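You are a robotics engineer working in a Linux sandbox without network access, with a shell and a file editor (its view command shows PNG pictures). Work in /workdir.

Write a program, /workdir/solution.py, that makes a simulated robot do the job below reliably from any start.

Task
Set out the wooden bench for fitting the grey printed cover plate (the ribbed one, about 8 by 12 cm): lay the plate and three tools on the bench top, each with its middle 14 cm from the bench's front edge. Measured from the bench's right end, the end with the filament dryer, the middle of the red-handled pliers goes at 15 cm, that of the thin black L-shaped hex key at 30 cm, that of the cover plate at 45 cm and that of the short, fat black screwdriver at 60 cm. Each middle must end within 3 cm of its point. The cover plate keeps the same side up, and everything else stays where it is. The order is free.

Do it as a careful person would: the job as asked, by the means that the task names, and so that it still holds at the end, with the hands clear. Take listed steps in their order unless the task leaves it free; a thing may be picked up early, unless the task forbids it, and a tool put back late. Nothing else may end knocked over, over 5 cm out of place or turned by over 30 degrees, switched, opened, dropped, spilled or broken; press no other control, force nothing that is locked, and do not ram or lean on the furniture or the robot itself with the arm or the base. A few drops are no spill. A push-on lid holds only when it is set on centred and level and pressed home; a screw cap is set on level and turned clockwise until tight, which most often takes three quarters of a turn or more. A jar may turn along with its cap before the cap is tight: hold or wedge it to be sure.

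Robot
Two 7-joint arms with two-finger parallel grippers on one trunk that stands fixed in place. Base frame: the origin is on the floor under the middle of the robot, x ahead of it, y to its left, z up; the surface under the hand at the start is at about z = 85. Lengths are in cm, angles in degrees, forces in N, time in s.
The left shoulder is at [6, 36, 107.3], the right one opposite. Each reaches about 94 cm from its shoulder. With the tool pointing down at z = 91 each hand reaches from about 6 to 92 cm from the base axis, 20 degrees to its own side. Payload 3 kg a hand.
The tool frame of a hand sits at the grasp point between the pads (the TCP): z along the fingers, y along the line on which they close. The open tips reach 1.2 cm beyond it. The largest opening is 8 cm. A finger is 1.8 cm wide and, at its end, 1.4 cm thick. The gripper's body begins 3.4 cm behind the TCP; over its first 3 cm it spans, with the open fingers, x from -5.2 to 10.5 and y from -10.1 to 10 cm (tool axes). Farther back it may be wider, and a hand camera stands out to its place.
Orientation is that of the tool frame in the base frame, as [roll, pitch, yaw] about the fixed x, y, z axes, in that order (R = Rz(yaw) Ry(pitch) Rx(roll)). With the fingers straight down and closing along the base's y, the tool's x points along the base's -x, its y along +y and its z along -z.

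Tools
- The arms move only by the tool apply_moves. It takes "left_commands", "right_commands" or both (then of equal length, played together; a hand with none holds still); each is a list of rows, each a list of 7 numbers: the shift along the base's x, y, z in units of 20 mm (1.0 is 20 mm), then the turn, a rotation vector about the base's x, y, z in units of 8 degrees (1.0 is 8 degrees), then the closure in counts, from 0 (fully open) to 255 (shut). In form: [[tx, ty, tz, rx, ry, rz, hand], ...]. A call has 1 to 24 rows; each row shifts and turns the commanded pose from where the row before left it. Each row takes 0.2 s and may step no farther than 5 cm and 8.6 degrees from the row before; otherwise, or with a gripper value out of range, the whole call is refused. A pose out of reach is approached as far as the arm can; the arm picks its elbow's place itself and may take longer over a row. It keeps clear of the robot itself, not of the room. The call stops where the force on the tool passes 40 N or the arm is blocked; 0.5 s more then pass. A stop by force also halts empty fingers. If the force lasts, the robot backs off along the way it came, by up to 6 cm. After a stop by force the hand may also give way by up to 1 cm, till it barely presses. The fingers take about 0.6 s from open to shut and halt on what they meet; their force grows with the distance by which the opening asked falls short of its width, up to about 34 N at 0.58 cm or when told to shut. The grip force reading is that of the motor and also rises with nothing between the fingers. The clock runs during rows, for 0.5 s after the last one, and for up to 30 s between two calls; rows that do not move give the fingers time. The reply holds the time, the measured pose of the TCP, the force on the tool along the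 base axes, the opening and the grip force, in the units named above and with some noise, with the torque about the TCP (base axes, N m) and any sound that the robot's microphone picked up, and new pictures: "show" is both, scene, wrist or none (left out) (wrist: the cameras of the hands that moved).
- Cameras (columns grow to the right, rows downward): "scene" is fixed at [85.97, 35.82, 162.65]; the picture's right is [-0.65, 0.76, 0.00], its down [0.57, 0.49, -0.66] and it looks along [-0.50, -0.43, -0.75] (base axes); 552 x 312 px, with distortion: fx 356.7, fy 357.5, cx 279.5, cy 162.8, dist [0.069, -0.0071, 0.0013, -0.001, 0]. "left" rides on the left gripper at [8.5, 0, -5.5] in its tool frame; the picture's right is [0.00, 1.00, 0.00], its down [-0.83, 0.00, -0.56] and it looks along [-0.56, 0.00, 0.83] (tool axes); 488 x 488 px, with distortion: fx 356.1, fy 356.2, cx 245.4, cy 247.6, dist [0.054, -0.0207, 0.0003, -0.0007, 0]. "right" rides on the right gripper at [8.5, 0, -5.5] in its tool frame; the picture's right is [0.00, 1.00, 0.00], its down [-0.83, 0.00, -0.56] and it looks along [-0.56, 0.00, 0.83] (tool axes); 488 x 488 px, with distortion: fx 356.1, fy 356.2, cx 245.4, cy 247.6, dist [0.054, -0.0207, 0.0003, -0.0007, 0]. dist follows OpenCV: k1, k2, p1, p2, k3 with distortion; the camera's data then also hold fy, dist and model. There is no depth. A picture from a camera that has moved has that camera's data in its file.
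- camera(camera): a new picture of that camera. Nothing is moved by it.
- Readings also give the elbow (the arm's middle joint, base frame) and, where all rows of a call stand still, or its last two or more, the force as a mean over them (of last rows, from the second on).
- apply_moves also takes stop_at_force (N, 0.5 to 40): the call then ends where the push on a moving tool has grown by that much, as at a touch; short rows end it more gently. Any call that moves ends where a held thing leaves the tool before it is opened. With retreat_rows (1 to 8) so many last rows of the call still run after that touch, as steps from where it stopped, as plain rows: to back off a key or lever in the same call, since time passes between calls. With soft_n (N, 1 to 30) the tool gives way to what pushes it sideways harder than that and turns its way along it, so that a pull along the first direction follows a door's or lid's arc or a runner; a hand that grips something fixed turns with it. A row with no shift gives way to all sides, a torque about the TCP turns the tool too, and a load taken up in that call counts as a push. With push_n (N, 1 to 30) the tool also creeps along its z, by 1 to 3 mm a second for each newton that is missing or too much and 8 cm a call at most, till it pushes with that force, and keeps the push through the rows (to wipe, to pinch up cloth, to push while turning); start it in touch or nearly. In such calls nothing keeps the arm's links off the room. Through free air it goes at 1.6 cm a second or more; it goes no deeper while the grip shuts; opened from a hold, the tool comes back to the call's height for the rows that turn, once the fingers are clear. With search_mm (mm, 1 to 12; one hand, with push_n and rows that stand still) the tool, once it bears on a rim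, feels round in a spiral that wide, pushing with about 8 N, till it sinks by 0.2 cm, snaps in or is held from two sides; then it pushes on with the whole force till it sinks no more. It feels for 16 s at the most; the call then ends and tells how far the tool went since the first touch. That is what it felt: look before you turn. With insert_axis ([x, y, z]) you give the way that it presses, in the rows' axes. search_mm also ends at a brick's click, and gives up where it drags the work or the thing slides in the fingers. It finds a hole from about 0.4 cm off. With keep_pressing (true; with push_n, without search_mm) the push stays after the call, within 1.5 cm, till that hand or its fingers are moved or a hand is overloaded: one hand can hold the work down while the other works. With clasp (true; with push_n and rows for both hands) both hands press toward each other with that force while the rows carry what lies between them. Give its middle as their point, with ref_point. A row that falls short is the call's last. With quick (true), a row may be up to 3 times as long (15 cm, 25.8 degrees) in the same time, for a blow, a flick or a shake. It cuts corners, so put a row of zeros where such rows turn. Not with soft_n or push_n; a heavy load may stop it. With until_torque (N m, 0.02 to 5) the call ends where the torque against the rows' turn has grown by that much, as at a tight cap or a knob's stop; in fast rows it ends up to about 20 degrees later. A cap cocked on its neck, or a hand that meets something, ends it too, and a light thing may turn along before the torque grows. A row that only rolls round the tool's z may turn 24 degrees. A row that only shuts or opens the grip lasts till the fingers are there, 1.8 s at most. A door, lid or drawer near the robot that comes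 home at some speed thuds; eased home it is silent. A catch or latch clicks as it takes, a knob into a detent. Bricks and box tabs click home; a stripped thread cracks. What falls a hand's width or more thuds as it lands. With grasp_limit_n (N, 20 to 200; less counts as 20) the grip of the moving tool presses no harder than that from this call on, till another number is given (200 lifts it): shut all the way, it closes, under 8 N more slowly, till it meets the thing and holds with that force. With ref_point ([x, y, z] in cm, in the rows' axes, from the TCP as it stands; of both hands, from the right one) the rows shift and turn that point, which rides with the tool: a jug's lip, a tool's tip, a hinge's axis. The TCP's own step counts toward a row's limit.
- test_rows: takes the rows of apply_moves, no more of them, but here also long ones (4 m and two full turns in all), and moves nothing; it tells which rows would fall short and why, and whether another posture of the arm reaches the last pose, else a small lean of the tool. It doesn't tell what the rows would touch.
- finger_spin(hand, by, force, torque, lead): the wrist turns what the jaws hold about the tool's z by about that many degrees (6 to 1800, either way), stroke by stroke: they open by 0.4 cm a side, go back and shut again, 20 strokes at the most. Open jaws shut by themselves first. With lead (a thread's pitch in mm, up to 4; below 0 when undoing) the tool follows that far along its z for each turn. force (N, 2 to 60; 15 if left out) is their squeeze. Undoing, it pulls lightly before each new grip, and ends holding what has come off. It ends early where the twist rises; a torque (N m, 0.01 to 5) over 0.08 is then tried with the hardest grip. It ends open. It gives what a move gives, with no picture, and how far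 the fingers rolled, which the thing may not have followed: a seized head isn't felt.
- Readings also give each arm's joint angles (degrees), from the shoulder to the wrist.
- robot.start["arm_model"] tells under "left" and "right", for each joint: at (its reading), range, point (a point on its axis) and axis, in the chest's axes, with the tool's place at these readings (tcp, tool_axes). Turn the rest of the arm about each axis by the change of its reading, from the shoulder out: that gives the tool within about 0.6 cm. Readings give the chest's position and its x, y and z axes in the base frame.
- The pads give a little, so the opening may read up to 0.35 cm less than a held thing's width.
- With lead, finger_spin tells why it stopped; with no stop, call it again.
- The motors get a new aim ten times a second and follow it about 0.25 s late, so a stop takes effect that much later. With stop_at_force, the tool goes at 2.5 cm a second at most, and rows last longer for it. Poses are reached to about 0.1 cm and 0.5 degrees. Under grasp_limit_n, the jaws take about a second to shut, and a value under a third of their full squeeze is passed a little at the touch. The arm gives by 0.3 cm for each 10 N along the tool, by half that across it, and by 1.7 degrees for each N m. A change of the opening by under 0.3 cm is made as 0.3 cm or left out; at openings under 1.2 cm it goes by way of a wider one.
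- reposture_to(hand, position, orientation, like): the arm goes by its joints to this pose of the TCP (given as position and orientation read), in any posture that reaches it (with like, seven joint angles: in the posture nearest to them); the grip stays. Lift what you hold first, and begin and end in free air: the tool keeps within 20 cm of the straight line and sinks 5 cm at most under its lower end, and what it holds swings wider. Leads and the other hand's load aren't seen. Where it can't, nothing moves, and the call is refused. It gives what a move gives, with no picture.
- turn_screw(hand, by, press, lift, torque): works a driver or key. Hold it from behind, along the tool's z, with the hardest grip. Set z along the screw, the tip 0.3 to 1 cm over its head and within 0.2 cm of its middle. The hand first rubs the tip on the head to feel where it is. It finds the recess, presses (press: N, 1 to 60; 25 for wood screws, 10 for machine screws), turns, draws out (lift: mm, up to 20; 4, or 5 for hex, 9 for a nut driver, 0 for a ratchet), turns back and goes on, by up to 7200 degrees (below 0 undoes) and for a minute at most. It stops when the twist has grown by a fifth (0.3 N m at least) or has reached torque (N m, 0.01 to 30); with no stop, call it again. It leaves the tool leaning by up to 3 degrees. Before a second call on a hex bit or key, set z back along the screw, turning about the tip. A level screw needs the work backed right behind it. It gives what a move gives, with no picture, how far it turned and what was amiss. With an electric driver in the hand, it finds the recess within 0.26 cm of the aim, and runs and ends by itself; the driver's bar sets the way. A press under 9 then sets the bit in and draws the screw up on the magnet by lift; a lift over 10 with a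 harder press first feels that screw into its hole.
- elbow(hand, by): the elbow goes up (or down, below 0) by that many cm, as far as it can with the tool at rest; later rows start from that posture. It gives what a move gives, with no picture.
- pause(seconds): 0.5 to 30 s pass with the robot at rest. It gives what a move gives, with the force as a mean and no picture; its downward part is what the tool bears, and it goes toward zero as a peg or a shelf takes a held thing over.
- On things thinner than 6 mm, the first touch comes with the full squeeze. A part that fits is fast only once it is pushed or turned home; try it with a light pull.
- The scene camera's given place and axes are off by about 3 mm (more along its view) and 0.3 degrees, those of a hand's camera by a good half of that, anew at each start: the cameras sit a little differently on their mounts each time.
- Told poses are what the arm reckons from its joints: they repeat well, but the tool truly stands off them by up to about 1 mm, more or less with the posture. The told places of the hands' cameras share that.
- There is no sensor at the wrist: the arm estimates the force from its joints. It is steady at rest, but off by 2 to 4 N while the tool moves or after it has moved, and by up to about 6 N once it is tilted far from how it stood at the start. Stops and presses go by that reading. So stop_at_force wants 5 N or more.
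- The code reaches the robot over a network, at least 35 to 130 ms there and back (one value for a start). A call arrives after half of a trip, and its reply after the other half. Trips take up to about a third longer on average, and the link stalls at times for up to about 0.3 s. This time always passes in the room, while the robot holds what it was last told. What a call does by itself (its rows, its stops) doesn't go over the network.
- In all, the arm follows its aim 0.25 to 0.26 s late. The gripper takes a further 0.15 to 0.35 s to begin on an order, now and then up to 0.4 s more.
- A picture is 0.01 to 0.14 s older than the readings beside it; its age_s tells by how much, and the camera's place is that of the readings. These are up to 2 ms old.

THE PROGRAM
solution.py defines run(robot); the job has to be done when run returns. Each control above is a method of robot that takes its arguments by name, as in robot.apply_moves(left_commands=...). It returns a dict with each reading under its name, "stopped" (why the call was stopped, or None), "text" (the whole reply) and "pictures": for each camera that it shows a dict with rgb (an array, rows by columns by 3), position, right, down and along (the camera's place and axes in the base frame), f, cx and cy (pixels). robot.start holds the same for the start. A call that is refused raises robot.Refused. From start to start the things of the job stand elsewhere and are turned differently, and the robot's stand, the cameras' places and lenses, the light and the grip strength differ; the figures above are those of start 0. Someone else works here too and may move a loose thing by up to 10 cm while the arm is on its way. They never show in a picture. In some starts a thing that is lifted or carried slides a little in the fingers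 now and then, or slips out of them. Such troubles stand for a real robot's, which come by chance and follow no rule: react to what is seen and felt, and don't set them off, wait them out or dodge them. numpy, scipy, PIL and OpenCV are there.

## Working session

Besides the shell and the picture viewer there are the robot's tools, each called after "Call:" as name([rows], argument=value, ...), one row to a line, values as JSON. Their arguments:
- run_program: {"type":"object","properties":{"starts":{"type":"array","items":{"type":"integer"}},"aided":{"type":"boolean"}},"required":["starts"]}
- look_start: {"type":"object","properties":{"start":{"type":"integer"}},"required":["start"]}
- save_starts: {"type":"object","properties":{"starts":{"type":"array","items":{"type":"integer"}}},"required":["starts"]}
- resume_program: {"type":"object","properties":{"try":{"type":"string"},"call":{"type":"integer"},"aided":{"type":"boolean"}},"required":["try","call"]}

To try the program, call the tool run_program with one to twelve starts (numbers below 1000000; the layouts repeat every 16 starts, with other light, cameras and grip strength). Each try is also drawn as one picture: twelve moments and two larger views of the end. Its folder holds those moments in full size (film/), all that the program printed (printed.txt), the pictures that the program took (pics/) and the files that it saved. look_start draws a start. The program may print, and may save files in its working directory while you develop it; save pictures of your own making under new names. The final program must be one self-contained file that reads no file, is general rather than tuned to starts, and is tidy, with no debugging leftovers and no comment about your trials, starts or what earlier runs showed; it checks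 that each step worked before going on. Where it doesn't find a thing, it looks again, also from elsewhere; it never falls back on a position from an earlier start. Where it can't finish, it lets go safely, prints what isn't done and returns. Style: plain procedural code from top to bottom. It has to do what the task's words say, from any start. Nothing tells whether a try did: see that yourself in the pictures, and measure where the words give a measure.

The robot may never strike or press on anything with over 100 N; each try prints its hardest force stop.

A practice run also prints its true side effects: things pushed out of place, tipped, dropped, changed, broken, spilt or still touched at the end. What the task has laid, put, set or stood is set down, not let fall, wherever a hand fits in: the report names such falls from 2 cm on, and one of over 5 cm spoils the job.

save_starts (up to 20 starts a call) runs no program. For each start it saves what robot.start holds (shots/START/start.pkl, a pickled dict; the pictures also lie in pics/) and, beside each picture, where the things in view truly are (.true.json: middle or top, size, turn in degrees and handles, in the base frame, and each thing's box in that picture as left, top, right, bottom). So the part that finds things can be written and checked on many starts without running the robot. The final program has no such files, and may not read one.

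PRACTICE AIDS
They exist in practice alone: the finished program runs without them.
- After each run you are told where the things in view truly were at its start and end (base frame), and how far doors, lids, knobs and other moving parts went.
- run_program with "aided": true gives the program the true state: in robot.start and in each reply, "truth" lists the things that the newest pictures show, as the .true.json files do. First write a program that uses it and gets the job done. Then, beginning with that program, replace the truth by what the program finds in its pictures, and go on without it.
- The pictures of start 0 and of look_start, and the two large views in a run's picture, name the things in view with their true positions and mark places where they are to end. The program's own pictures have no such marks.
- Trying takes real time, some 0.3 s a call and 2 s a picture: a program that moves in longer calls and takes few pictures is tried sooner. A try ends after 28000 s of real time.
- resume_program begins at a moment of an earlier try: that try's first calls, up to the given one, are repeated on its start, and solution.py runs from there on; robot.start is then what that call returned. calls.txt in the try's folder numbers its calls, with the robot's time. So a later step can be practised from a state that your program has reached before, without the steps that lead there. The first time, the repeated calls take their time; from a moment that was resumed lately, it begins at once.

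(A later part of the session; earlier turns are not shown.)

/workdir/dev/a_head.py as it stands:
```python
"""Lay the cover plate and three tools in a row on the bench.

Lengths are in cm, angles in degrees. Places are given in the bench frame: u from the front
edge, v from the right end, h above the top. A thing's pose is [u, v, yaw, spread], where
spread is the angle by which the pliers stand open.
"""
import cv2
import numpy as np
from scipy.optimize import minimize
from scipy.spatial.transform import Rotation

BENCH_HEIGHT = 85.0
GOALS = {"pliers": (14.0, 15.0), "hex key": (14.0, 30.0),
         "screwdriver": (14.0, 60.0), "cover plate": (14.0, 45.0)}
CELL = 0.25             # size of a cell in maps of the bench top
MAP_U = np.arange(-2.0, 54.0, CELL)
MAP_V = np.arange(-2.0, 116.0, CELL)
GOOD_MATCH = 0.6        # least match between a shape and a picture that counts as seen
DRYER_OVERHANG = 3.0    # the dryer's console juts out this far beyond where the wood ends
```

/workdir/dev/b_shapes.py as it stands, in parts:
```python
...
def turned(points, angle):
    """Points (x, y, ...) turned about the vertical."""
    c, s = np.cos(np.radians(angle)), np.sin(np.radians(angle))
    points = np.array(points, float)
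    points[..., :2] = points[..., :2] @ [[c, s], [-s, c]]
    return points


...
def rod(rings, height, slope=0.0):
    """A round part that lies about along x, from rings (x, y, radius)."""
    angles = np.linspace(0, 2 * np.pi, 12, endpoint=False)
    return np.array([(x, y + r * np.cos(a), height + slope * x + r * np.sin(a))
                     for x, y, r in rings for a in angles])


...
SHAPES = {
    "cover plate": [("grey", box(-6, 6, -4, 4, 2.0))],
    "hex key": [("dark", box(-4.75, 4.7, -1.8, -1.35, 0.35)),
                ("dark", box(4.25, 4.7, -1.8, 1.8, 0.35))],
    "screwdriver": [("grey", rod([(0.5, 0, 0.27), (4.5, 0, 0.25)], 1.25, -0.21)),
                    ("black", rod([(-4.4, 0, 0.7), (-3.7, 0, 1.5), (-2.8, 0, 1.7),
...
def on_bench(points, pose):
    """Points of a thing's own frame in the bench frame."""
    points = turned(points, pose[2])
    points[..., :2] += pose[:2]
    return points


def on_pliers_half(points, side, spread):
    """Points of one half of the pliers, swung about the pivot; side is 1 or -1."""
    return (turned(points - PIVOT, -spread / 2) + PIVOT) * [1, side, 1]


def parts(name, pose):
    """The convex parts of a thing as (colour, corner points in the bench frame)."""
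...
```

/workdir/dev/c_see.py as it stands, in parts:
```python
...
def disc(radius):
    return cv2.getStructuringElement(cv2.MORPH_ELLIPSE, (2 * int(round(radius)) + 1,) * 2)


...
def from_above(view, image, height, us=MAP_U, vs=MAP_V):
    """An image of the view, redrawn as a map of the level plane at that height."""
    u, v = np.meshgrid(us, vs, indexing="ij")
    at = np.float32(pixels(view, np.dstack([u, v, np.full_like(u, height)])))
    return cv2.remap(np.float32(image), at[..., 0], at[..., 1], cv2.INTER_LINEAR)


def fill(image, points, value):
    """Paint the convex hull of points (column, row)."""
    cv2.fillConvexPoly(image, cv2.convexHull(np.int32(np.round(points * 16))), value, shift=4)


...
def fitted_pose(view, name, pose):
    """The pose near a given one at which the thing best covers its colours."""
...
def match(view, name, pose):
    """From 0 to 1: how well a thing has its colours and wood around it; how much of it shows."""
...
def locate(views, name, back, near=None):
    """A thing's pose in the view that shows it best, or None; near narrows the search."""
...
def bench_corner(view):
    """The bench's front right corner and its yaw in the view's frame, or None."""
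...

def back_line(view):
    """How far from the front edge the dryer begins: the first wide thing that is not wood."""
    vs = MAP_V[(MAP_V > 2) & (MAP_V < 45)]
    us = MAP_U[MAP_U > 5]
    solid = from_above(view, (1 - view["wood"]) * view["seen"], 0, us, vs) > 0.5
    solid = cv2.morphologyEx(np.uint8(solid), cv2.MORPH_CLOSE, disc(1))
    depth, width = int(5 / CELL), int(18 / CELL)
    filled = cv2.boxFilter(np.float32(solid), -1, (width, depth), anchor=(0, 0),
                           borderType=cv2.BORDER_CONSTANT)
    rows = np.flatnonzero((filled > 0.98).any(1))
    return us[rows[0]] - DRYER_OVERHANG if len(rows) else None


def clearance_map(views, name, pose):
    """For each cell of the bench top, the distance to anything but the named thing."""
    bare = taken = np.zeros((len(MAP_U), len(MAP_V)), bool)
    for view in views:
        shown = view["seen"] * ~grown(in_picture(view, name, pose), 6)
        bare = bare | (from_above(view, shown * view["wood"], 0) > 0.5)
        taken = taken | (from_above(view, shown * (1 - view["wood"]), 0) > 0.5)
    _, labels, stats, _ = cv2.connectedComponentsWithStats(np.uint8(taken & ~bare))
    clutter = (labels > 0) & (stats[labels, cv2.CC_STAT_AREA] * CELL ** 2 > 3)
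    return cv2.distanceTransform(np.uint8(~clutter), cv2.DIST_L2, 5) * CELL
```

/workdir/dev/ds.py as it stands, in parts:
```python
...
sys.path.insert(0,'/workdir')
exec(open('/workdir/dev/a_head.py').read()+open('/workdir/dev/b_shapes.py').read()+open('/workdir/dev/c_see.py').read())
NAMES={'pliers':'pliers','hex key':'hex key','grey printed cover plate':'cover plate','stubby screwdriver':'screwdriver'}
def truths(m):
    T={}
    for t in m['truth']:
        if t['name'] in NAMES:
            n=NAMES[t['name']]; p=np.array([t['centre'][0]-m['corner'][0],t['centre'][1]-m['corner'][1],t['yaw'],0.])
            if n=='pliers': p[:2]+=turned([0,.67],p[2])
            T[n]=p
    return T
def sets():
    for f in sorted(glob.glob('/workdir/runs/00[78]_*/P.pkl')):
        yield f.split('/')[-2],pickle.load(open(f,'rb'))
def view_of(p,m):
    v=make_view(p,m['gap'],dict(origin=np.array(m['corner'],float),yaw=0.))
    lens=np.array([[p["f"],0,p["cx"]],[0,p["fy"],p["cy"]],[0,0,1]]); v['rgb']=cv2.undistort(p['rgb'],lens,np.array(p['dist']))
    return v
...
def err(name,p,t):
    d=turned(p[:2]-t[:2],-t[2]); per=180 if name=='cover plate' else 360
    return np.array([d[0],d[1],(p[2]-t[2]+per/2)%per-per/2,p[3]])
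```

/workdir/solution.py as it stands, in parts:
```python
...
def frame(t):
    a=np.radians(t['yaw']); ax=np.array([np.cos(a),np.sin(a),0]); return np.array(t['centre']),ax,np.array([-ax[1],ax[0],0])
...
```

View /workdir/viz/o.png

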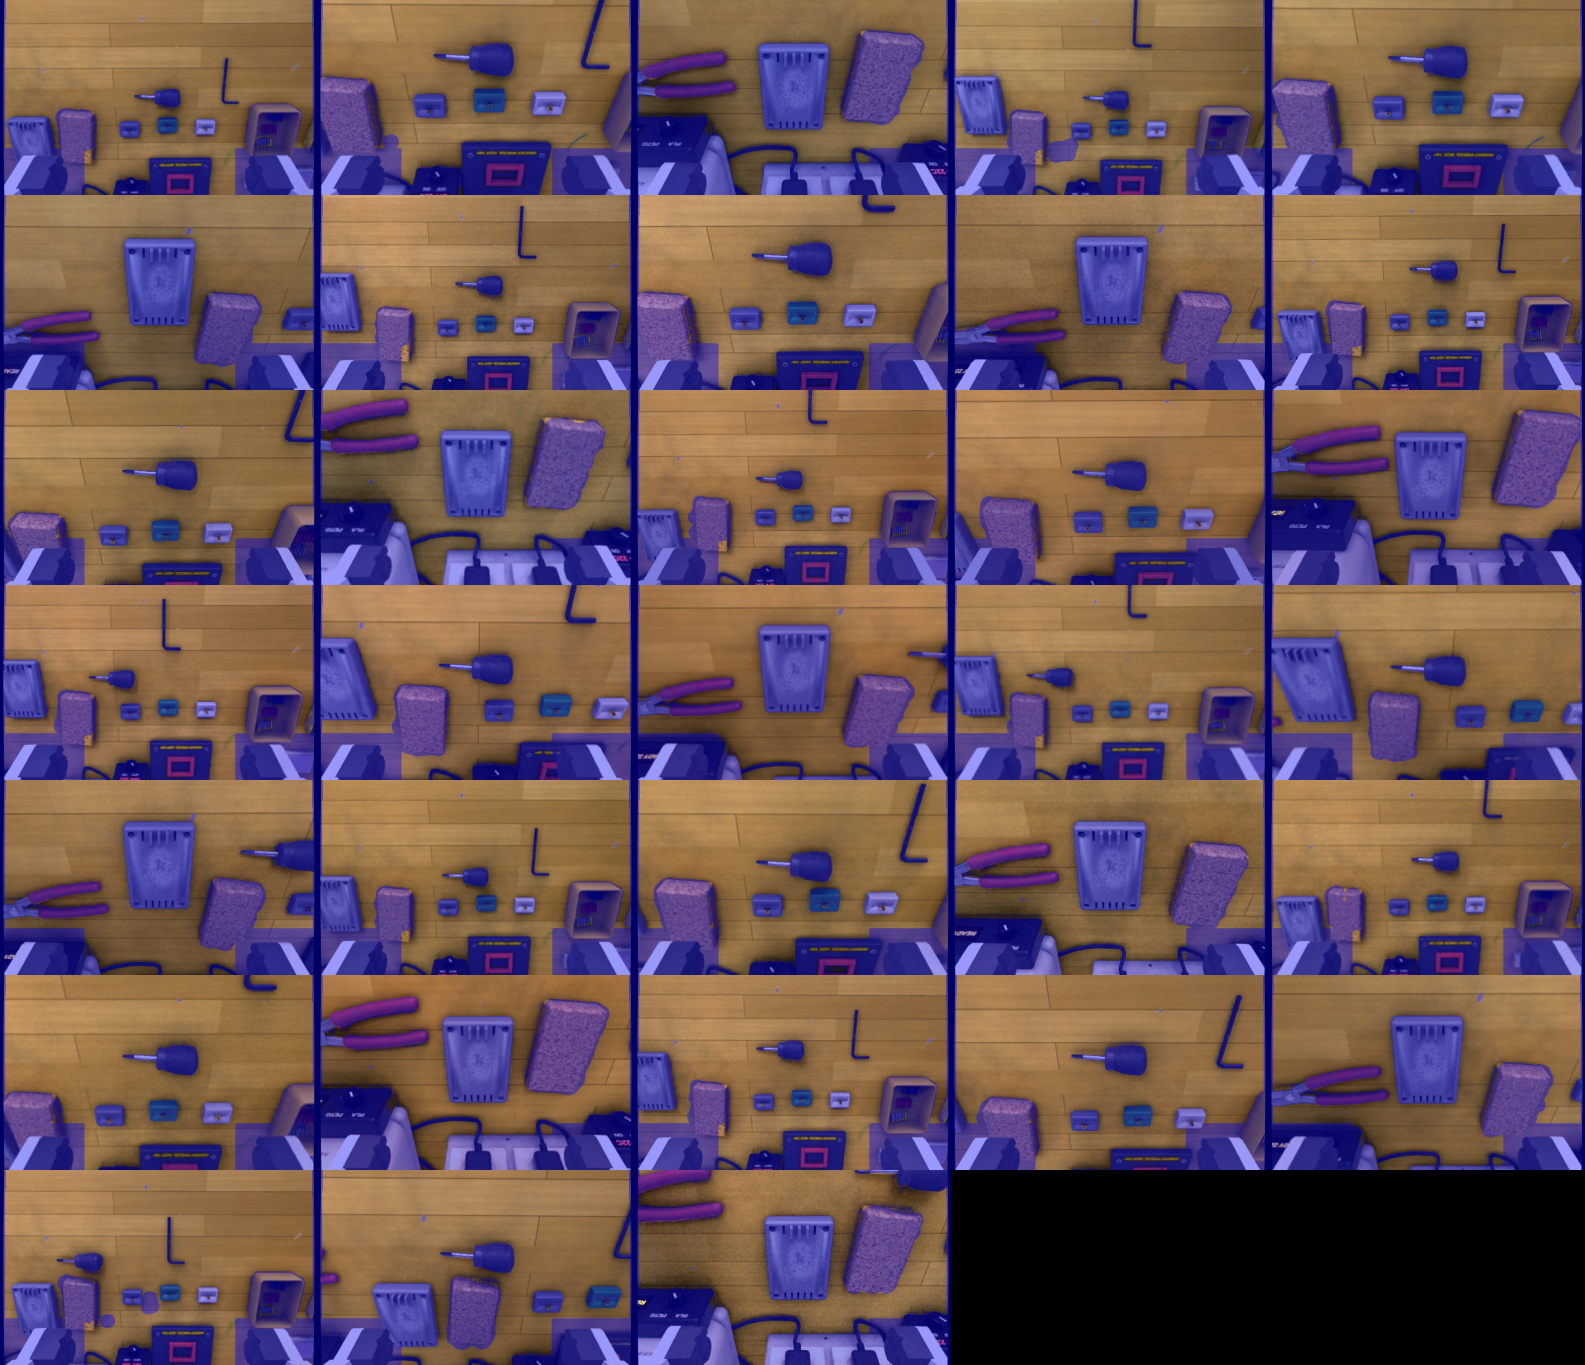

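```bash
cd /workdir/dev; sed -i 's/GOOD_MATCH = 0.6  /GOOD_MATCH = 0.72 /' a_head.py; cat > t_back.py <<'EOF'
from ds import *
ims=[]
us=np.arange(32,54,.1); vs=np.arange(0,45,.1)
for s,P in sets():
    if s not in ('008_start29','008_start8','007_start3','008_start10'): continue
    n,p,m=P[1]; v=view_of(p,m)
    im=np.dstack([from_above(v,v['rgb'][...,k]*(130/np.median(v['rgb'][...,1])),0,us,vs) for k in range(3)])
    mp=np.dstack([from_above(v,v[k]*255,0,us,vs) for k in ('wood','dark','grey')])
    r=np.uint8(np.clip(np.hstack([im,mp]),0,255)); 
    for u in (40,43): r[int((u-32)*10),::4]=255
    ims.append(r)
cv2.imwrite('/workdir/viz/o.png',np.vstack(ims)[...,::-1])
EOF
python t_back.py; grep GOOD a_head.py
```

```text
GOOD_MATCH = 0.72       # least match between a shape and a picture that counts as seen
```

View /workdir/viz/o.png

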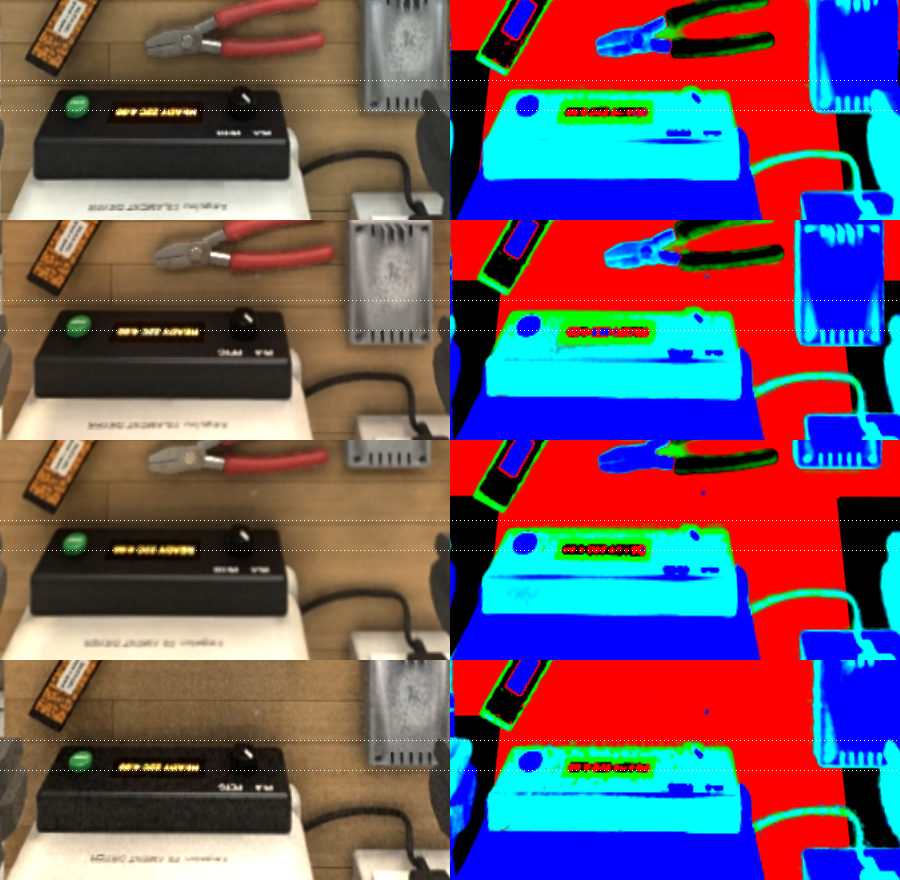

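```bash
cd /workdir/dev; python - <<'EOF'
s=open('c_see.py').read()
a=s.index('def back_line'); b=s.index('def clearance_map')
s=s[:a]+'''def back_line(view):
    """How far from the front edge the dryer's wide black console begins, or None."""
    us, vs = MAP_U[MAP_U > 5], MAP_V[MAP_V > 2]
    dark = np.uint8(from_above(view, view["dark"] * view["seen"], 0, us, vs) > 0.5)
    dark = cv2.morphologyEx(dark, cv2.MORPH_CLOSE, disc(3))
    filled = cv2.boxFilter(np.float32(dark), -1, (int(18 / CELL), int(4 / CELL)), anchor=(0, 0),
                           borderType=cv2.BORDER_CONSTANT)
    rows = np.flatnonzero((filled > 0.85).any(1))
    return us[rows[0]] if len(rows) else None


'''+s[b:]
open('c_see.py','w').write(s)
s=open('a_head.py').read()
s=s[:s.index('DRYER_OVERHANG')]+'\n'
open('a_head.py','w').write(s)
EOF
cat > t_close.py <<'EOF'
from ds import *
np.set_printoptions(suppress=True,precision=2,linewidth=200)
TN={v:k for k,v in NAMES.items()}
for s,P in sets():
    back=back_line(view_of(*P[1][1:])); o=[]; last={}
    for n,p,m in P[3:]:
        k=[k for k in GOALS if TN[k] in n]
        if not k or 'held' in n: continue
        k=k[0]; T=truths(m)
        if k not in T: continue
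        v=view_of(p,m); t0=time.time()
        q=locate([v],k,back,T[k]) if 'close' in n else fitted_pose(v,k,last[k])
        if q is None: o.append(n+' NONE'); continue
        mt,sh=match(v,k,q); e=err(k,q,T[k]); d=np.hypot(*(q-last[k])[:2]) if 'close' not in n else 0; last[k]=q
        if mt<.88 or np.hypot(*e[:2])>.45 or abs(e[2])>2.5 or d>.3 or abs(e[3])>3: o.append(f"\n    {n[:5]} {k[:5]} m{mt:.2f} s{sh:.2f} e{e} d{d:.2f}")
    print(s,back,*o)
EOF
python t_close.py
```

```text
007_start3 40.5 
    close hex k m0.97 s1.00 e[-0.54 -0.18 -0.03  0.  ] d0.00 
    hover hex k m0.95 s1.00 e[-0.53 -0.17 -0.24  0.  ] d0.02 
    close screw m0.98 s1.00 e[ 0.25 -0.5   1.45  0.  ] d0.00 
    hover screw m0.00 s0.00 e[31.32 10.51 36.33  0.  ] d27.99 
    hook  plier m0.64 s0.56 e[0.15 0.34 3.99 2.03] d0.28 
    hooke plier m0.66 s0.56 e[ 0.2   0.25  5.62 -0.27] d7.98 
    hover plier m0.97 s1.00 e[-0.25  0.01  0.14  0.26] d0.44
007_start5 40.5 
    hover screw m0.87 s1.00 e[-0.01 -0.21 -1.15  0.  ] d0.16 
    hover plier m0.93 s0.94 e[ 0.72  1.35 -5.23 13.92] d1.14 
    hook  plier m0.01 s0.55 e[ -0.71   6.39  55.77 -26.02] d3.13 
    hooke plier m0.59 s0.61 e[-0.07  1.23 -2.88 25.43] d7.84
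007_start7 40.5 
    close screw m0.97 s1.00 e[0.13 0.05 2.66 0.  ] d0.00 
    hover screw m0.83 s1.00 e[ 0.52 -0.27 -0.51  0.  ] d0.51 
    hook  plier m0.63 s0.48 e[ 0.49  0.71 -0.17 12.67] d0.99 
    hooke plier m0.64 s0.52 e[0.6  0.36 9.01 0.21] d8.25
008_start1 40.0 
    low h hex k m0.65 s0.81 e[ 2.53 -0.22  0.38  0.  ] d0.82 
    close screw m0.96 s1.00 e[ 0.13 -0.07  2.61  0.  ] d0.00 
    hover screw m0.81 s1.00 e[ 0.23 -0.03 -0.49  0.  ] d0.11 
    low s screw m0.75 s1.00 e[ 0.25 -0.03 -1.25  0.  ] d0.02
008_start10 40.75 
    close screw m0.99 s1.00 e[0.04 0.11 3.46 0.  ] d0.00 
    low s screw m0.84 s1.00 e[ 0.02 -0.11 -1.15  0.  ] d0.08
008_start11 40.0 
    close screw m0.97 s1.00 e[ 0.09 -0.29  2.51  0.  ] d0.00 
    hover screw m0.89 s1.00 e[-0.06 -0.45 -1.23  0.  ] d0.22 
    low s screw m0.83 s1.00 e[-0.08 -0.43 -1.65  0.  ] d0.03
008_start2 40.5 
    hover screw m0.87 s1.00 e[ 0.31 -0.21 -0.57  0.  ] d0.40 
    low s screw m0.83 s1.00 e[ 0.41 -0.22 -1.2   0.  ] d0.10
008_start20 40.5 
    hover screw m0.83 s1.00 e[ 0.1  -0.03 -0.96  0.  ] d0.26 
    low s screw m0.84 s1.00 e[ 0.35 -0.03 -1.17  0.  ] d0.24
008_start22 40.25 
    close screw m0.98 s1.00 e[-0.05 -0.19  2.52  0.  ] d0.00 
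    hover screw m0.81 s1.00 e[ 0.21 -0.09 -0.85  0.  ] d0.28 
    low s screw m0.81 s1.00 e[ 0.45 -0.1  -1.29  0.  ] d0.24
008_start29 40.5 
    close screw m0.97 s1.00 e[ 0.19 -0.08  2.92  0.  ] d0.00 
    hover screw m0.83 s1.00 e[ 0.35 -0.32 -0.39  0.  ] d0.29 
    low s screw m0.74 s1.00 e[ 0.51 -0.33 -0.7   0.  ] d0.16
008_start8 40.25 
    hover screw m0.86 s1.00 e[0.13 0.03 0.44 0.  ] d0.42 
    low s screw m0.73 s1.00 e[ 0.17 -0.   -0.12  0.  ] d0.06
```

```bash
cd /workdir/dev; cat > t_cal2.py <<'EOF'
from ds import *
np.set_printoptions(suppress=True,precision=2,linewidth=200)
D=[]
for s,P in sets():
    if s=='007_start3': continue
    for n,p,m in P:
        if 'stubby' in n: D.append((n[:3],view_of(p,m),truths(m)['screwdriver']))
for h,sl,butt in ((1.25,-.21,0),(1.25,-.21,-.3),(1.2,-.17,-.2),(1.1,-.2,-.3),(1.15,-.15,-.3),(1.3,-.26,-.1)):
    SHAPES['screwdriver']=[("grey", rod([(0.5, 0, 0.27), (4.5, 0, 0.25)], h, sl)),("black", rod([(-4.4+butt, 0, 0.7), (-3.7+butt, 0, 1.5), (-2.8+butt/2, 0, 1.7),(-1.3, 0, 1.5), (0.45, 0, 1.25)], h, sl))]
    R={}
    for n,v,t in D:
        q=fitted_pose(v,'screwdriver',t); R.setdefault(n,[]).append([*err('screwdriver',q,t)[:3],match(v,'screwdriver',q)[0]])
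    print(h,sl,butt,*[f"{n} {np.mean(r,0)}" for n,r in R.items()])
EOF
python t_cal2.py
```

```text
1.25 -0.21 0 clo [ 0.03 -0.06  2.57  0.97] hov [ 0.19 -0.17 -0.71  0.85] low [ 0.25 -0.16 -1.04  0.8 ]
1.25 -0.21 -0.3 clo [ 0.12 -0.06  2.29  0.95] hov [ 0.26 -0.17 -0.71  0.85] low [ 0.34 -0.16 -1.04  0.8 ]
1.2 -0.17 -0.2 clo [ 0.08 -0.04  1.1   0.96] hov [ 0.27 -0.17 -0.58  0.85] low [ 0.37 -0.17 -0.73  0.8 ]
1.1 -0.2 -0.3 clo [0.11 0.03 2.03 0.95] hov [ 0.39 -0.18 -0.61  0.85] low [ 0.53 -0.17 -0.83  0.8 ]
1.15 -0.15 -0.3 clo [ 0.12 -0.01  0.38  0.96] hov [ 0.34 -0.18 -0.33  0.85] low [ 0.47 -0.18 -0.6   0.79]
1.3 -0.26 -0.1 clo [ 0.08 -0.09  3.97  0.96] hov [ 0.16 -0.16 -0.89  0.85] low [ 0.18 -0.15 -1.11  0.8 ]
```

```bash
cd /workdir/dev; sed -i 's/1.25, -0.21/1.25, -0.15/' b_shapes.py
cat > a_head.py <<'EOF'
"""Lay the cover plate and three tools in a row on the bench.

The program finds the bench's corner with a hand camera and then repeats one round until
everything lies in place: survey the bench, pick a thing that is off its point, look at it
closely and move it. Tools are carried; the plate is too wide for the jaws and is slid.

Lengths are in cm, angles in degrees. Places are in the bench frame: u from the front edge,
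v from the right end, h above the top. A thing's pose is [u, v, yaw, spread], where spread
is the angle by which the pliers stand open.
"""
import cv2
import numpy as np
from scipy.optimize import minimize
from scipy.spatial.transform import Rotation

BENCH_HEIGHT = 85.0
GOALS = {"pliers": (14.0, 15.0), "hex key": (14.0, 30.0),      # in the order of work
         "screwdriver": (14.0, 60.0), "cover plate": (14.0, 45.0)}
AIM = 1.2               # a thing farther than this from its point is moved again
ALLOWED = 3.0           # the distance that the task allows
MAX_ATTEMPTS = 10       # for each thing

CELL = 0.25             # size of a cell in maps of the bench top
MAP_U = np.arange(-2.0, 54.0, CELL)
MAP_V = np.arange(-2.0, 116.0, CELL)
GOOD_MATCH = 0.72       # least match between a shape and a picture that counts as found

SHOULDERS = {"left": np.array([6.0, 36.0, 107.3]), "right": np.array([6.0, -36.0, 107.3])}
WRIST_REACH = 80.4      # from shoulder to wrist, arm stretched
WRIST = np.array([0.0, 0.0, -21.0])         # these three in tool axes
CAMERA = np.array([8.5, 0.0, -5.5])
HAND_CORNERS = np.array([(x, side * y, z) for side in (1, -1) for x, y, z in (
    (2.3, 10.1, -3.4), (-2.3, 10.1, -3.4), (-5.2, 1.8, -4.4), (11.0, 2.5, -4.6))])
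FULLY_OPEN = 8.0
TOUCH_FORCE = 7.0
BUMP_FORCE = 14.0
CLEAR_HEIGHT = 16.0     # the hand moves freely above this

# Where a hand's camera surveys the bench from, and where a hand waits while the other works.
STATIONS = [("right", (9, 24, 45)), ("left", (9, 68, 45))]
SPARE_STATIONS = [("left", (9, 88, 45)), ("right", (7, 42, 42)),
                  ("right", (12, 20, 36)), ("left", (12, 60, 36))]
WAITING = {"right": (6, 15, 40), "left": (6, 82, 40)}

EOF
cat > d_move.py <<'EOF'

# ---------------------------------------------------------------- moving the hands

def pointing(yaw=0.0, lean=0.0):
    """Tool axes with the fingers down; lean tips them away from the camera's side."""
    return Rotation.from_euler("ZY", [yaw, 180 - lean], degrees=True)


def tip_height(lean):
    """Height of the TCP above a level surface that the finger tips touch."""
    return np.interp(lean, [0, 12, 20], [1.18, 1.35, 1.5])


def to_bench(job, point):
    return turned(np.array(point) - job["bench"]["origin"], -job["bench"]["yaw"])


def tcp(job, hand):
    return to_bench(job, job["reading"][hand + "_position"])


def gap(job, hand):
    return job["reading"][hand + "_finger_gap"]


def reaches(job, hand, place, axes, margin=1.0):
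    wrist = place + axes.apply(WRIST)
    return np.linalg.norm(wrist - to_bench(job, SHOULDERS[hand])) < WRIST_REACH - margin


def shift(job, hand, by, turn=(0, 0, 0), step=4.0, **options):
    """Shift and turn the hand along a straight line; False if it was stopped."""
    by, turn = turned([by, turn], job["bench"]["yaw"])
    count = int(np.ceil(max(1, np.linalg.norm(by) / step, np.linalg.norm(turn) / 8)))
    closure = round(255 * (1 - job["opening"][hand] / FULLY_OPEN))
    row = (by / count / 2).tolist() + (turn / count / 8).tolist() + [closure]
    for done in range(0, count, 24):
        rows = {hand + "_commands": [row] * min(24, count - done)}
        job["reading"] = job["robot"].apply_moves(**rows, **options)
        if job["reading"]["stopped"]:
            return False
    return True


def move(job, hand, place, axes, **options):
    """Take the hand to a pose; False if it didn't get there."""
    now = Rotation.from_euler("xyz", job["reading"][hand + "_orientation"], degrees=True)
    now = Rotation.from_euler("z", -job["bench"]["yaw"], degrees=True) * now
    turn = (axes * now.inv()).as_rotvec(degrees=True)
    return (shift(job, hand, place - tcp(job, hand), turn, **options)
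            and np.linalg.norm(place - tcp(job, hand)) < 1.0)


def set_opening(job, hand, opening):
    job["opening"][hand] = float(np.clip(opening, 0, FULLY_OPEN))
    shift(job, hand, (0, 0, 0))


def feel_way(job, hand, place, slack=0.3):
    """Creep to a place; False if the hand is held up twice at one spot, short by over slack."""
    left = np.inf
    for _ in range(5):
        arrived = shift(job, hand, place - tcp(job, hand), step=0.4, stop_at_force=TOUCH_FORCE)
        before, left = left, np.linalg.norm(place - tcp(job, hand))
        if arrived or left < slack:
            return True
        if left > before - 0.3:
            break
    return False


def holding(job, hand):
    return job["opening"][hand] == 0 and gap(job, hand) > 0.15


def let_go(job, hand):
    """Set down whatever the hand holds, lift the hand clear and open it."""
    if holding(job, hand):
        feel_way(job, hand, np.append(tcp(job, hand)[:2], job["grip_height"] - 0.05))
        set_opening(job, hand, gap(job, hand) + 1.6)
    if tcp(job, hand)[2] < CLEAR_HEIGHT:
        shift(job, hand, (0, 0, CLEAR_HEIGHT - tcp(job, hand)[2]), step=2.5)
    if job["opening"][hand] < FULLY_OPEN:
        set_opening(job, hand, FULLY_OPEN)


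def look(job, hand):
    picture = job["robot"].camera(camera=hand)["pictures"][hand]
    return make_view(picture, gap(job, hand), job["bench"])


def look_from(job, hand, eye, lean):
    """A view with the hand's camera at that place, or nearer the robot if it is out of reach."""
    axes = pointing(0, lean)
    place = eye - axes.apply(CAMERA)
    for _ in range(20):
        if not reaches(job, hand, place, axes):
            place[0] -= 1
    move(job, hand, place, axes)
    return look(job, hand)

EOF
cat > e_plan.py <<'EOF'

# ---------------------------------------------------------------- planning

def cells_under(shapes):
    """The map cells under convex shapes, each given by its corner points."""
    covered = np.zeros((len(MAP_U), len(MAP_V)), np.uint8)
    for points in shapes:
        fill(covered, (points[:, 1::-1] - [MAP_V[0], MAP_U[0]]) / CELL, 1)
    return np.argwhere(covered)


def clearances(space, cells, by=(0, 0)):
    """The distance to other things at each of these cells, once shifted."""
    at = np.clip(cells + np.int32(np.round(np.divide(by, CELL))), 0, np.array(space.shape) - 1)
    return space[at[:, 0], at[:, 1]]


def hold(spot, yaw, lean, opening):
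    """A way to set the hand on a thing: TCP and yaw in the thing's own frame."""
    return {"spot": np.array(spot, float), "yaw": yaw, "lean": lean, "opening": opening}


def hand_pose(way, pose):
    return on_bench(way["spot"], pose), pointing(pose[2] + way["yaw"], way["lean"])


def finger_shapes(way, pose):
    place, axes = hand_pose(way, pose)
    inner = way["opening"] / 2
    return [place + axes.apply([(x, side * y, 1.0) for x in (-0.9, 0.9) for y in (inner, inner + 1.5)])
            for side in (1, -1)]


def finger_clearance(space, way, pose):
    return clearances(space, cells_under(finger_shapes(way, pose))).min()


def back_room(job, way, pose):
    """How far the hand's body stays in front of the equipment along the back of the bench."""
    place, axes = hand_pose(way, pose)
    return job["back"] - (place + axes.apply(HAND_CORNERS))[:, 0].max()


def best_grip(job, hand, name, pose, space):
    """The grip on a tool that leaves the fingers most room, or None."""
    if name == "hex key":
        grips = [((x, -1.55, tip_height(0) - 0.1), 0.5, opening)
                 for opening in (3.0, 2.0) for x in (1.0, 0.0, 2.0, -1.0, 3.0, -2.5)]
    elif name == "screwdriver":
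        grips = [((x, 0, 1.7), 3.4, opening) for opening in (5.2, 4.6) for x in (-2.5, -2.0, -3.1)]
        grips.append(((1.8, 0, 1.4), 0.55, 2.2))
    else:
        opening = 7.2 + 8.2 * np.sin(np.radians(max(pose[3], 0)) / 2)
        grips = [((0.6, 0, 1.4), 4.8, min(opening, FULLY_OPEN))] if opening < 9 else []
    easy_yaw = 25 if hand == "right" else -25
    yaw = (pose[2] - easy_yaw + 90) % 180 - 90 + easy_yaw - pose[2]
    best, best_way = -np.inf, None
    for rank, (spot, width, opening) in enumerate(grips):
        way = dict(hold(spot, yaw, 0, opening), width=width)
        score = (min(finger_clearance(space, way, pose), 0.7) - 0.03 * rank
                 - job["failed grips"].count((name, spot[0])))
        if (score > best and back_room(job, way, pose) > 0
                and reaches(job, hand, *hand_pose(way, pose), margin=0.3)):
            best, best_way = score, way
    return best_way


def best_hook(job, hand, pose, space):
    """A way to draw the pliers forward: fingers behind them, else between their handles."""
    side = 1 if np.sin(np.radians(pose[2])) < 0 else -1
    head = np.array([4.7, side * 1.25, 0])
    handle = on_pliers_half(np.array([-4.6, 2.7, 0]), side, max(pose[3], 0))
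    behind = turned(head - handle, side * 90) / np.linalg.norm(head - handle)
    yaw = np.degrees(np.arctan2(behind[1], behind[0]))
    for lean in (20, 28):
        spot = (head + handle) / 2 + 0.75 * behind + [0, 0, tip_height(lean) + 0.3]
        way = hold(spot, yaw, lean, FULLY_OPEN)
        if (back_room(job, way, pose) > (1.0 if lean == 20 else -1.0)
                and finger_clearance(space, way, pose) > 0
                and reaches(job, hand, *hand_pose(way, pose))):
            return way
    way = hold((-4.0, 0, tip_height(20) + 0.3), side * 90, 20, 0.3)
    return way if reaches(job, hand, *hand_pose(way, pose)) else None


def best_press(job, hand, pose):
    """A way to set the finger tips on the plate, as upright and as central as there is room for."""
    toward_front = -1 if np.cos(np.radians(pose[2])) > 0 else 1
    for lean, forward in ((15, 0), (22, 0), (22, 1.5), (28, 2.0), (28, 3.5)):
        way = hold((toward_front * forward, 0, 2.0 + tip_height(lean)), -pose[2], lean, 3.8)
        if back_room(job, way, pose) > 0 and reaches(job, hand, *hand_pose(way, pose)):
            return way
    return None


def best_route(space, cells, routes):
    """Of routes (corner points, as shifts from here) the clearest, and the area that it runs into."""
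    at_start = (clearances(space, cells) == 0).sum()
    ranked = []
    for index, route in enumerate(routes):
        cost, overlap = 0.0, 0.0
        for start, end in zip([np.zeros(2)] + route, route):
            length = np.linalg.norm(end - start)
            stops = np.linspace(start, end, int(np.ceil(length / 0.75)) + 1)[1:]
            for stop in stops:
                room = clearances(space, cells, stop)
                area = max((room == 0).sum() - at_start, 0) * CELL ** 2
                cost += length / len(stops) * (0.05 + max(1.5 - room.min(), 0) ** 2 + 2 * area)
                overlap = max(overlap, area)
        ranked.append((cost + 0.1 * len(route), index, overlap))
    _, index, overlap = min(ranked)
    return routes[index], overlap


def route_to_goal(job, hand, name, pose, way, space):
    """The route to a thing's point, or to the nearest free place in the row within reach."""
    place, axes = hand_pose(way, pose)
    shapes = [points for _, points in parts(name, pose)]
    cells = cells_under(shapes + finger_shapes(way, pose))
    to_goal = GOALS[name] - pose[:2]
    for short in np.arange(0, max(abs(to_goal[1]) - 3, 1), 2):
        end = to_goal - [0, np.copysign(short, to_goal[1])]
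        if (reaches(job, hand, place + [*end, 0], axes, margin=2.0)
                and (clearances(space, cells, end) == 0).sum() * CELL ** 2 < 1):
            break
    else:
        return None, 0.0
    routes = [[end]]
    for lane in [end[0], *np.arange(7, 27, 2) - pose[0]]:
        for aside in (0.0, -1.5, 1.5):
            corners = np.array([(0, 0), (0, aside), (lane, aside), (lane, end[1]), end])
            route = [b for a, b in zip(corners, corners[1:]) if np.any(a != b)]
            if all(reaches(job, hand, place + [*corner, 0], axes, margin=0.3) for corner in route):
                routes.append(route)
    return best_route(space, cells, routes)

EOF
cat > f_work.py <<'EOF'

# ---------------------------------------------------------------- moving one thing

def approach(job, hand, name, pose, way):
    """Bring the hand down over a thing, looking on the way. Returns the thing's pose, or
    None if it no longer lies where it was seen or the hand is held up."""
    job["opening"][hand] = way["opening"]

    def over(rise):
        place, axes = hand_pose(way, pose)
        along = axes.apply([0, 0, 1.0])
        return place + [*(-along[:2] * (rise - 2)), rise], axes

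    if not move(job, hand, *over(12)):
        return None
    for rise in (8, 4):
        if not move(job, hand, *over(rise), step=2.0):
            return None
        view = look(job, hand)
        seen = fitted_pose(view, name, pose)
        fit, shown = match(view, name, seen)
        if fit < 0.5 or np.linalg.norm(seen[:2] - pose[:2]) > 0.8 or abs(seen[2] - pose[2]) > 7:
            print(f"The {name} is no longer where it was seen.")
            return None
        if shown > 0.9:
            pose = seen
    return pose if feel_way(job, hand, over(2)[0]) else None


def follow(job, hand, route, **options):
    """Shift the hand along a route; False if it is stopped or its grip changes."""
    width = gap(job, hand)
    for start, end in zip([np.zeros(2)] + route, route):
        if not shift(job, hand, [*(end - start), 0], **options):
            return False
        if abs(gap(job, hand) - width) > min(0.6 * width + 0.05, 0.8):
            return False
    return True


def carry_tool(job, hand, name, pose, way, space):
    """Grip a tool and carry it over its point, low enough that a slip does no harm."""
    if route_to_goal(job, hand, name, pose, way, space)[0] is None:
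        return f"no free place for the {name}"
    pose = approach(job, hand, name, pose, way)
    if pose is None:
        return "the approach was broken off"
    if not feel_way(job, hand, hand_pose(way, pose)[0]):
        job["failed grips"].append((name, way["spot"][0]))
        return "a finger met something"
    job["grip_height"] = tcp(job, hand)[2]
    set_opening(job, hand, 0)
    if not holding(job, hand) or abs(gap(job, hand) - way["width"]) > 1.0:
        job["failed grips"].append((name, way["spot"][0]))
        return "the grip missed"
    route, overlap = route_to_goal(job, hand, name, pose, way, space)
    if route is None:
        return f"no free place for the {name}"
    lifted = shift(job, hand, (0, 0, 1.5 if overlap < 0.5 else 4.0), step=1.0)
    if not (lifted and holding(job, hand) and follow(job, hand, route, step=2.0)):
        return "it slipped or was held up on the way"
    return None


def draw_pliers_forward(job, hand, pose, space):
    """Draw the pliers away from the back with the finger tips, to where they can be gripped."""
    way = best_hook(job, hand, pose, space)
    if way is None:
        return "there is no room for the fingers"
    pose = approach(job, hand, "pliers", pose, way)
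    if pose is None:
        return "the approach was broken off"
    if not feel_way(job, hand, hand_pose(way, pose)[0]):
        return "a finger met something"
    pull = np.clip(pose[0] - (job["back"] - 16), 4, 12)
    cells = cells_under([points for _, points in parts("pliers", pose)])
    routes = [[np.array([-pull, pull * aside])] for aside in (0, -0.12, 0.12, -0.25, 0.25)]
    drawn = follow(job, hand, best_route(space, cells, routes)[0], step=1.0, stop_at_force=BUMP_FORCE)
    shift(job, hand, (0.5, 0, 0))
    return None if drawn else "they were held up on the way"


def slide_plate(job, hand, pose, space):
    """Press the finger tips lightly on the plate and slide it to its point."""
    way = best_press(job, hand, pose)
    if way is None:
        return "it is out of reach"
    route, overlap = route_to_goal(job, hand, "cover plate", pose, way, space)
    if route is None or overlap > 3:
        return "there is no free way for it"
    planned, pose = pose, approach(job, hand, "cover plate", pose, way)
    if pose is None:
        return "the approach was broken off"
    top = hand_pose(way, pose)[0]
    feel_way(job, hand, top - [0, 0, 0.8], slack=1.1)
    if not job["reading"]["stopped"] or abs(tcp(job, hand)[2] - top[2]) > 0.5:
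        return "the fingers didn't land on it"
    shift(job, hand, (0, 0, -0.25))
    route[-1] = route[-1] + planned[:2] - pose[:2]
    slid = follow(job, hand, route, step=1.0, stop_at_force=BUMP_FORCE)
    return None if slid else "it was held up on the way"


def work_on(job, hand, name, pose, views):
    """One attempt at a thing. Returns None, or what went wrong."""
    other = "left" if hand == "right" else "right"
    if not move(job, other, np.array(WAITING[other], float), pointing()):
        return "the other hand couldn't make room"
    view = look_from(job, hand, np.array([pose[0] - 15, pose[1], 26]), 0)
    pose = locate([view], name, job["back"], near=pose)
    if pose is None:
        return "it didn't show in the close look"
    space = clearance_map(views + [view], name, pose)
    if name == "cover plate":
        return slide_plate(job, hand, pose, space)
    way = best_grip(job, hand, name, pose, space)
    if name == "pliers" and (way is None or back_room(job, way, pose) < 3):
        return draw_pliers_forward(job, hand, pose, space)
    if way is None:
        return "there is no room to grip it"
    return carry_tool(job, hand, name, pose, way, space)

EOF
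cat > g_run.py <<'EOF'

# ---------------------------------------------------------------- the job

def adopt_corner(job, view):
    """Move the bench frame to the corner that a view shows; False if it shows none."""
    found = bench_corner(view)
    if found is not None:
        bench = job["bench"]
        job["bench"] = {"origin": bench["origin"] + turned(found[0], bench["yaw"]),
                        "yaw": bench["yaw"] + found[1]}
    return found is not None


def find_bench(job):
    """Find the bench's front right corner and the line of the equipment along its back."""
    start = tcp(job, "right")
    for du, dv in ((-8, -5), (-8, -13), (-18, -5), (2, -5), (-8, 5)):
        eye = np.array([start[0] + du, start[1] + dv, 45])
        if adopt_corner(job, look_from(job, "right", eye, -20)):
            break
    else:
        return False
    for eye in ((9, 20, 45), (8, 16, 42), (6, 22, 47)):
        if adopt_corner(job, look_from(job, "right", np.array(eye, float), -15)):
            job["back"] = back_line(look(job, "right"))
            if job["back"] is not None:
                return True
    return False


def survey(job):
    """Views of the bench and the poses of the things; None for one that wasn't found."""
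    views = [look_from(job, hand, np.array(eye, float), -10) for hand, eye in STATIONS]
    poses = {name: locate(views, name, job["back"]) for name in GOALS}
    for hand, eye in SPARE_STATIONS:
        missing = [name for name in GOALS if poses[name] is None]
        if missing:
            views.append(look_from(job, hand, np.array(eye, float), -10))
            poses.update({name: locate(views[-1:], name, job["back"]) for name in missing})
    return views, poses


def nearer_hand(job, name, pose):
    """The hand that reaches a thing and has the shorter stretch to it and to its point."""
    def stretch(hand):
        shoulder = to_bench(job, SHOULDERS[hand])[:2]
        to_thing, to_goal = (np.linalg.norm(at - shoulder) for at in (pose[:2], GOALS[name]))
        return max(to_goal, to_thing) + 5 * max(to_thing - (WRIST_REACH - 3), 0)
    return min(SHOULDERS, key=stretch)


def lay_out(job):
    """Survey and move things until all lie in place or nothing more can be done."""
    attempts = dict.fromkeys(GOALS, 0)
    while True:
        views, poses = survey(job)
        job["off"] = {name: np.linalg.norm(pose[:2] - GOALS[name])
                      for name, pose in poses.items() if pose is not None}
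        to_do = [name for name, off in job["off"].items()
                 if off > AIM and attempts[name] < MAX_ATTEMPTS]
        if not to_do:
            return
        name = min(to_do, key=lambda name: attempts[name] // 5)
        attempts[name] += 1
        hand = nearer_hand(job, name, poses[name])
        trouble = work_on(job, hand, name, poses[name], views)
        let_go(job, hand)
        if trouble:
            print(f"Attempt {attempts[name]} at the {name}: {trouble}.")


def run(robot):
    job = {"robot": robot, "reading": robot.start, "off": {}, "failed grips": [],
           "opening": dict.fromkeys(SHOULDERS, FULLY_OPEN),
           "bench": {"origin": np.array([0.0, 0.0, BENCH_HEIGHT]), "yaw": 0.0}}
    try:
        if find_bench(job):
            lay_out(job)
        else:
            print("The bench's corner or its dryer wasn't found.")
    except robot.Refused as refusal:
        print(f"A move was refused: {refusal}")
        for hand in SHOULDERS:
            let_go(job, hand)
    for name in GOALS:
        if name not in job["off"]:
            print(f"Not done: the {name} wasn't found.")
        else:
            verdict = "Done" if job["off"][name] < ALLOWED else "Not done"
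            print(f"{verdict}: the {name} was last seen {job['off'][name]:.1f} cm from its point.")
EOF
cat > z_debug.py <<'EOF'


# ---- development tracing (not part of the final program)
import pickle, time, traceback
LOG=[]; VIEWS=[]
def _t(job): return job['reading']['t']
def _wrap(fn, post):
    f=globals()[fn]
    def g(*a,**k):
        r=f(*a,**k); s=post(r,*a,**k)
        if s: LOG.append(f'  [{fn}] {s}')
        return r
    globals()[fn]=g
R2=lambda x: None if x is None else np.round(x,2).tolist()
_wrap('shift',lambda r,job,hand,by,*a,**k: (not r or tcp(job,hand)[2]<4.5) and f"t{_t(job)} {hand} by {R2(by)} -> {R2(tcp(job,hand))} gap {gap(job,hand)} F {job['reading'][hand+'_contact_force']} {(job['reading']['stopped'] or '')[:90]}")
_wrap('move',lambda r,job,hand,place,axes,**k: (not r) and f"FAILED {hand} {R2(place)} at {R2(tcp(job,hand))} {job['reading']['text'][:200]}")
_wrap('survey',lambda r,job: f"t{_t(job)} n{len(r[0])} "+str({k:R2(v) for k,v in r[1].items()}))
_wrap('find_bench',lambda r,job: f"{job['bench']} back {job.get('back')}")
_wrap('match',lambda r,view,name,pose: (view['eye'][2]<30 or .6<r[0]-.4*(1-r[1])<.85) and f"#{len(VIEWS)-1} h{view['eye'][2]:.0f} {name} {R2(pose)} fit {r[0]:.2f} shown {r[1]:.2f}")
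_w=lambda r: r and f"spot {R2(r['spot'])} yaw {r['yaw']:.0f} lean {r['lean']} open {r['opening']:.1f}"
_wrap('best_grip',lambda r,job,hand,name,pose,space: f"{hand} {name} {_w(r)} "+(f"clear {finger_clearance(space,r,pose):.2f} room {back_room(job,r,pose):.1f}" if r else ''))
_wrap('best_hook',lambda r,job,hand,pose,space: f"{hand} {_w(r)} "+(f"clear {finger_clearance(space,r,pose):.2f} room {back_room(job,r,pose):.1f}" if r else ''))
_wrap('best_press',lambda r,job,hand,pose: f"{hand} {_w(r)}")
_wrap('best_route',lambda r,*a: f"{[R2(x) for x in r[0]]} overlap {r[1]:.2f}")
_wrap('work_on',lambda r,job,hand,name,*a: f"==== {hand} {name}: {r}")
_mv=make_view
def make_view(picture,gap,bench):
    VIEWS.append((picture,gap,dict(bench))); return _mv(picture,gap,bench)
_cm=clearance_map
def clearance_map(views,name,pose):
    s=_cm(views,name,pose); cv2.imwrite(f'space{len(VIEWS):03d}.png',np.uint8(np.clip(s*60,0,255))); return s
_run=run
def run(robot):
    t0=time.time()
    try: _run(robot)
    except Exception: print(traceback.format_exc())
    LOG.append(f'real {time.time()-t0:.0f}s')
    open('log.txt','w').write('\n'.join(LOG)+'\n')
    pickle.dump([({k:v for k,v in p.items() if k!='rgb'},g,b) for p,g,b in VIEWS],open('views.pkl','wb'))
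EOF
cat > build.sh <<'EOF'
#!/bin/bash
cd /workdir/dev
cat a_head.py b_shapes.py c_see.py d_move.py e_plan.py f_work.py g_run.py > /workdir/solution.py
for f in "$@"; do cat $f >> /workdir/solution.py; done
python -m pyflakes /workdir/solution.py 2>/dev/null; python -c "import ast;ast.parse(open('/workdir/solution.py').read())"; wc -l /workdir/solution.py
EOF
chmod +x build.sh; ./build.sh z_debug.py
```

```text
826 /workdir/solution.py
```

Call:
run_program(starts=[3])

```text
start 3: the program ran to its end; ended at 267 s after 168 calls; force stops 0; side effects: none; picture: runs/009_start3/film.png
truly, at the start (base frame, cm): pliers middle [83.9, -25.6, 85.8], turned -82.0 degrees; finishing bench top top [78.0, 41.0, 85.0], turned -90.0 degrees; grey printed cover plate middle [85.8, -9.1, 86.0], turned 0.0 degrees; stubby screwdriver middle [75.1, 17.9, 86.6], turned -90.0 degrees; hex key middle [72.2, 32.9, 85.2], turned 0.0 degrees; brass insert of the green block middle [81.5, 20.0, 86.6], slid to 0.0 (shut 0.0, open 0.6); brass insert of the white block middle [82.0, 28.0, 86.6], slid to 0.0 (shut 0.0, open 0.6); green printed block middle [81.5, 20.0, 85.7], turned -90.0 degrees; white printed block middle [82.0, 28.0, 85.7], turned -90.0 degrees; support scrap middle [79.5, 42.3, 86.0], turned -97.0 degrees; brass insert of the grey block middle [82.5, 12.0, 86.6], slid to 0.0 (shut 0.0, open 0.6); grey printed block middle [82.5, 12.0, 85.7], turned -90.0 degrees; yellow scrap tray middle [82.5, 41.5, 87.0], turned 0.0 degrees; support scrap middle [82.5, 41.5, 86.0], turned -88.0 degrees; orange desiccant cartridge middle [82.0, -41.0, 86.5], turned -30.0 degrees; support scrap middle [85.5, 40.7, 86.0], turned -79.0 degrees
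truly, at the end (base frame, cm): pliers middle [63.4, -34.4, 85.8], turned -82.0 degrees; finishing bench top top [78.0, 41.0, 85.0], turned -90.0 degrees; grey printed cover plate middle [63.9, -4.1, 86.0], turned 0.0 degrees; stubby screwdriver middle [64.5, 10.9, 86.6], turned -89.0 degrees; hex key middle [64.0, -19.1, 85.2], turned 2.0 degrees; heater lead middle [101.9, 14.5, 106.5]; brass insert of the green block middle [81.5, 20.0, 86.6], slid to 0.0 (shut 0.0, open 0.6); insert press handle middle [102.2, 22.5, 104.9], slid to -0.0 (shut 0.0, open 6.0); green printed block middle [81.5, 20.0, 85.7], turned -90.0 degrees; brass insert of the grey block middle [82.5, 12.0, 86.6], slid to 0.0 (shut 0.0, open 0.6); brass insert of the white block middle [82.0, 28.0, 86.6], slid to 0.0 (shut 0.0, open 0.6); grey printed block middle [82.5, 12.0, 85.7], turned -90.0 degrees; dryer dial middle [89.4, -25.0, 88.7], turned to -35.0 degrees (shut -35.0, open 35.0); white printed block middle [82.0, 28.0, 85.7], turned -90.0 degrees; orange desiccant cartridge middle [82.0, -41.0, 86.5], turned -30.0 degrees; dryer start key middle [89.6, -40.0, 88.8], slid to -0.0 (shut 0.0, open 0.3)
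truly, parts that move: brass insert of the green block slides from 0 (shut) to 6 (open) mm: 0 at the start, 0 to 0 on the way, 0 at the end; brass insert of the white block slides from 0 (shut) to 6 (open) mm: 0 at the start, 0 to 0 on the way, 0 at the end; brass insert of the grey block slides from 0 (shut) to 6 (open) mm: 0 at the start, 0 to 0 on the way, 0 at the end; dryer dial turns from -35 (shut) to 35 (open) degrees: -35 at the start, -35 to -35 on the way, -35 at the end; dryer start key slides from 0 (shut) to 3 (open) mm: -0 at the start, -0 to -0 on the way, -0 at the end; insert press handle slides from 0 (shut) to 60 (open) mm: -0 at the start, -0 to -0 on the way, -0 at the end; dryer lid turns from 0 (shut) to 100 (open) degrees: -0 at the start, -0 to -0 on the way, -0 at the end; insert press switch turns from -35 (shut) to 35 (open) degrees: -35 at the start, -35 to -35 on the way, -35 at the end
Attempt 2 at the pliers: it slipped or was held up on the way.
Attempt 2 at the hex key: it slipped or was held up on the way.
Done: the pliers was last seen 0.4 cm from its point.
Done: the hex key was last seen 0.2 cm from its point.
Done: the screwdriver was last seen 0.5 cm from its point.
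Done: the cover plate was last seen 0.3 cm from its point.
```

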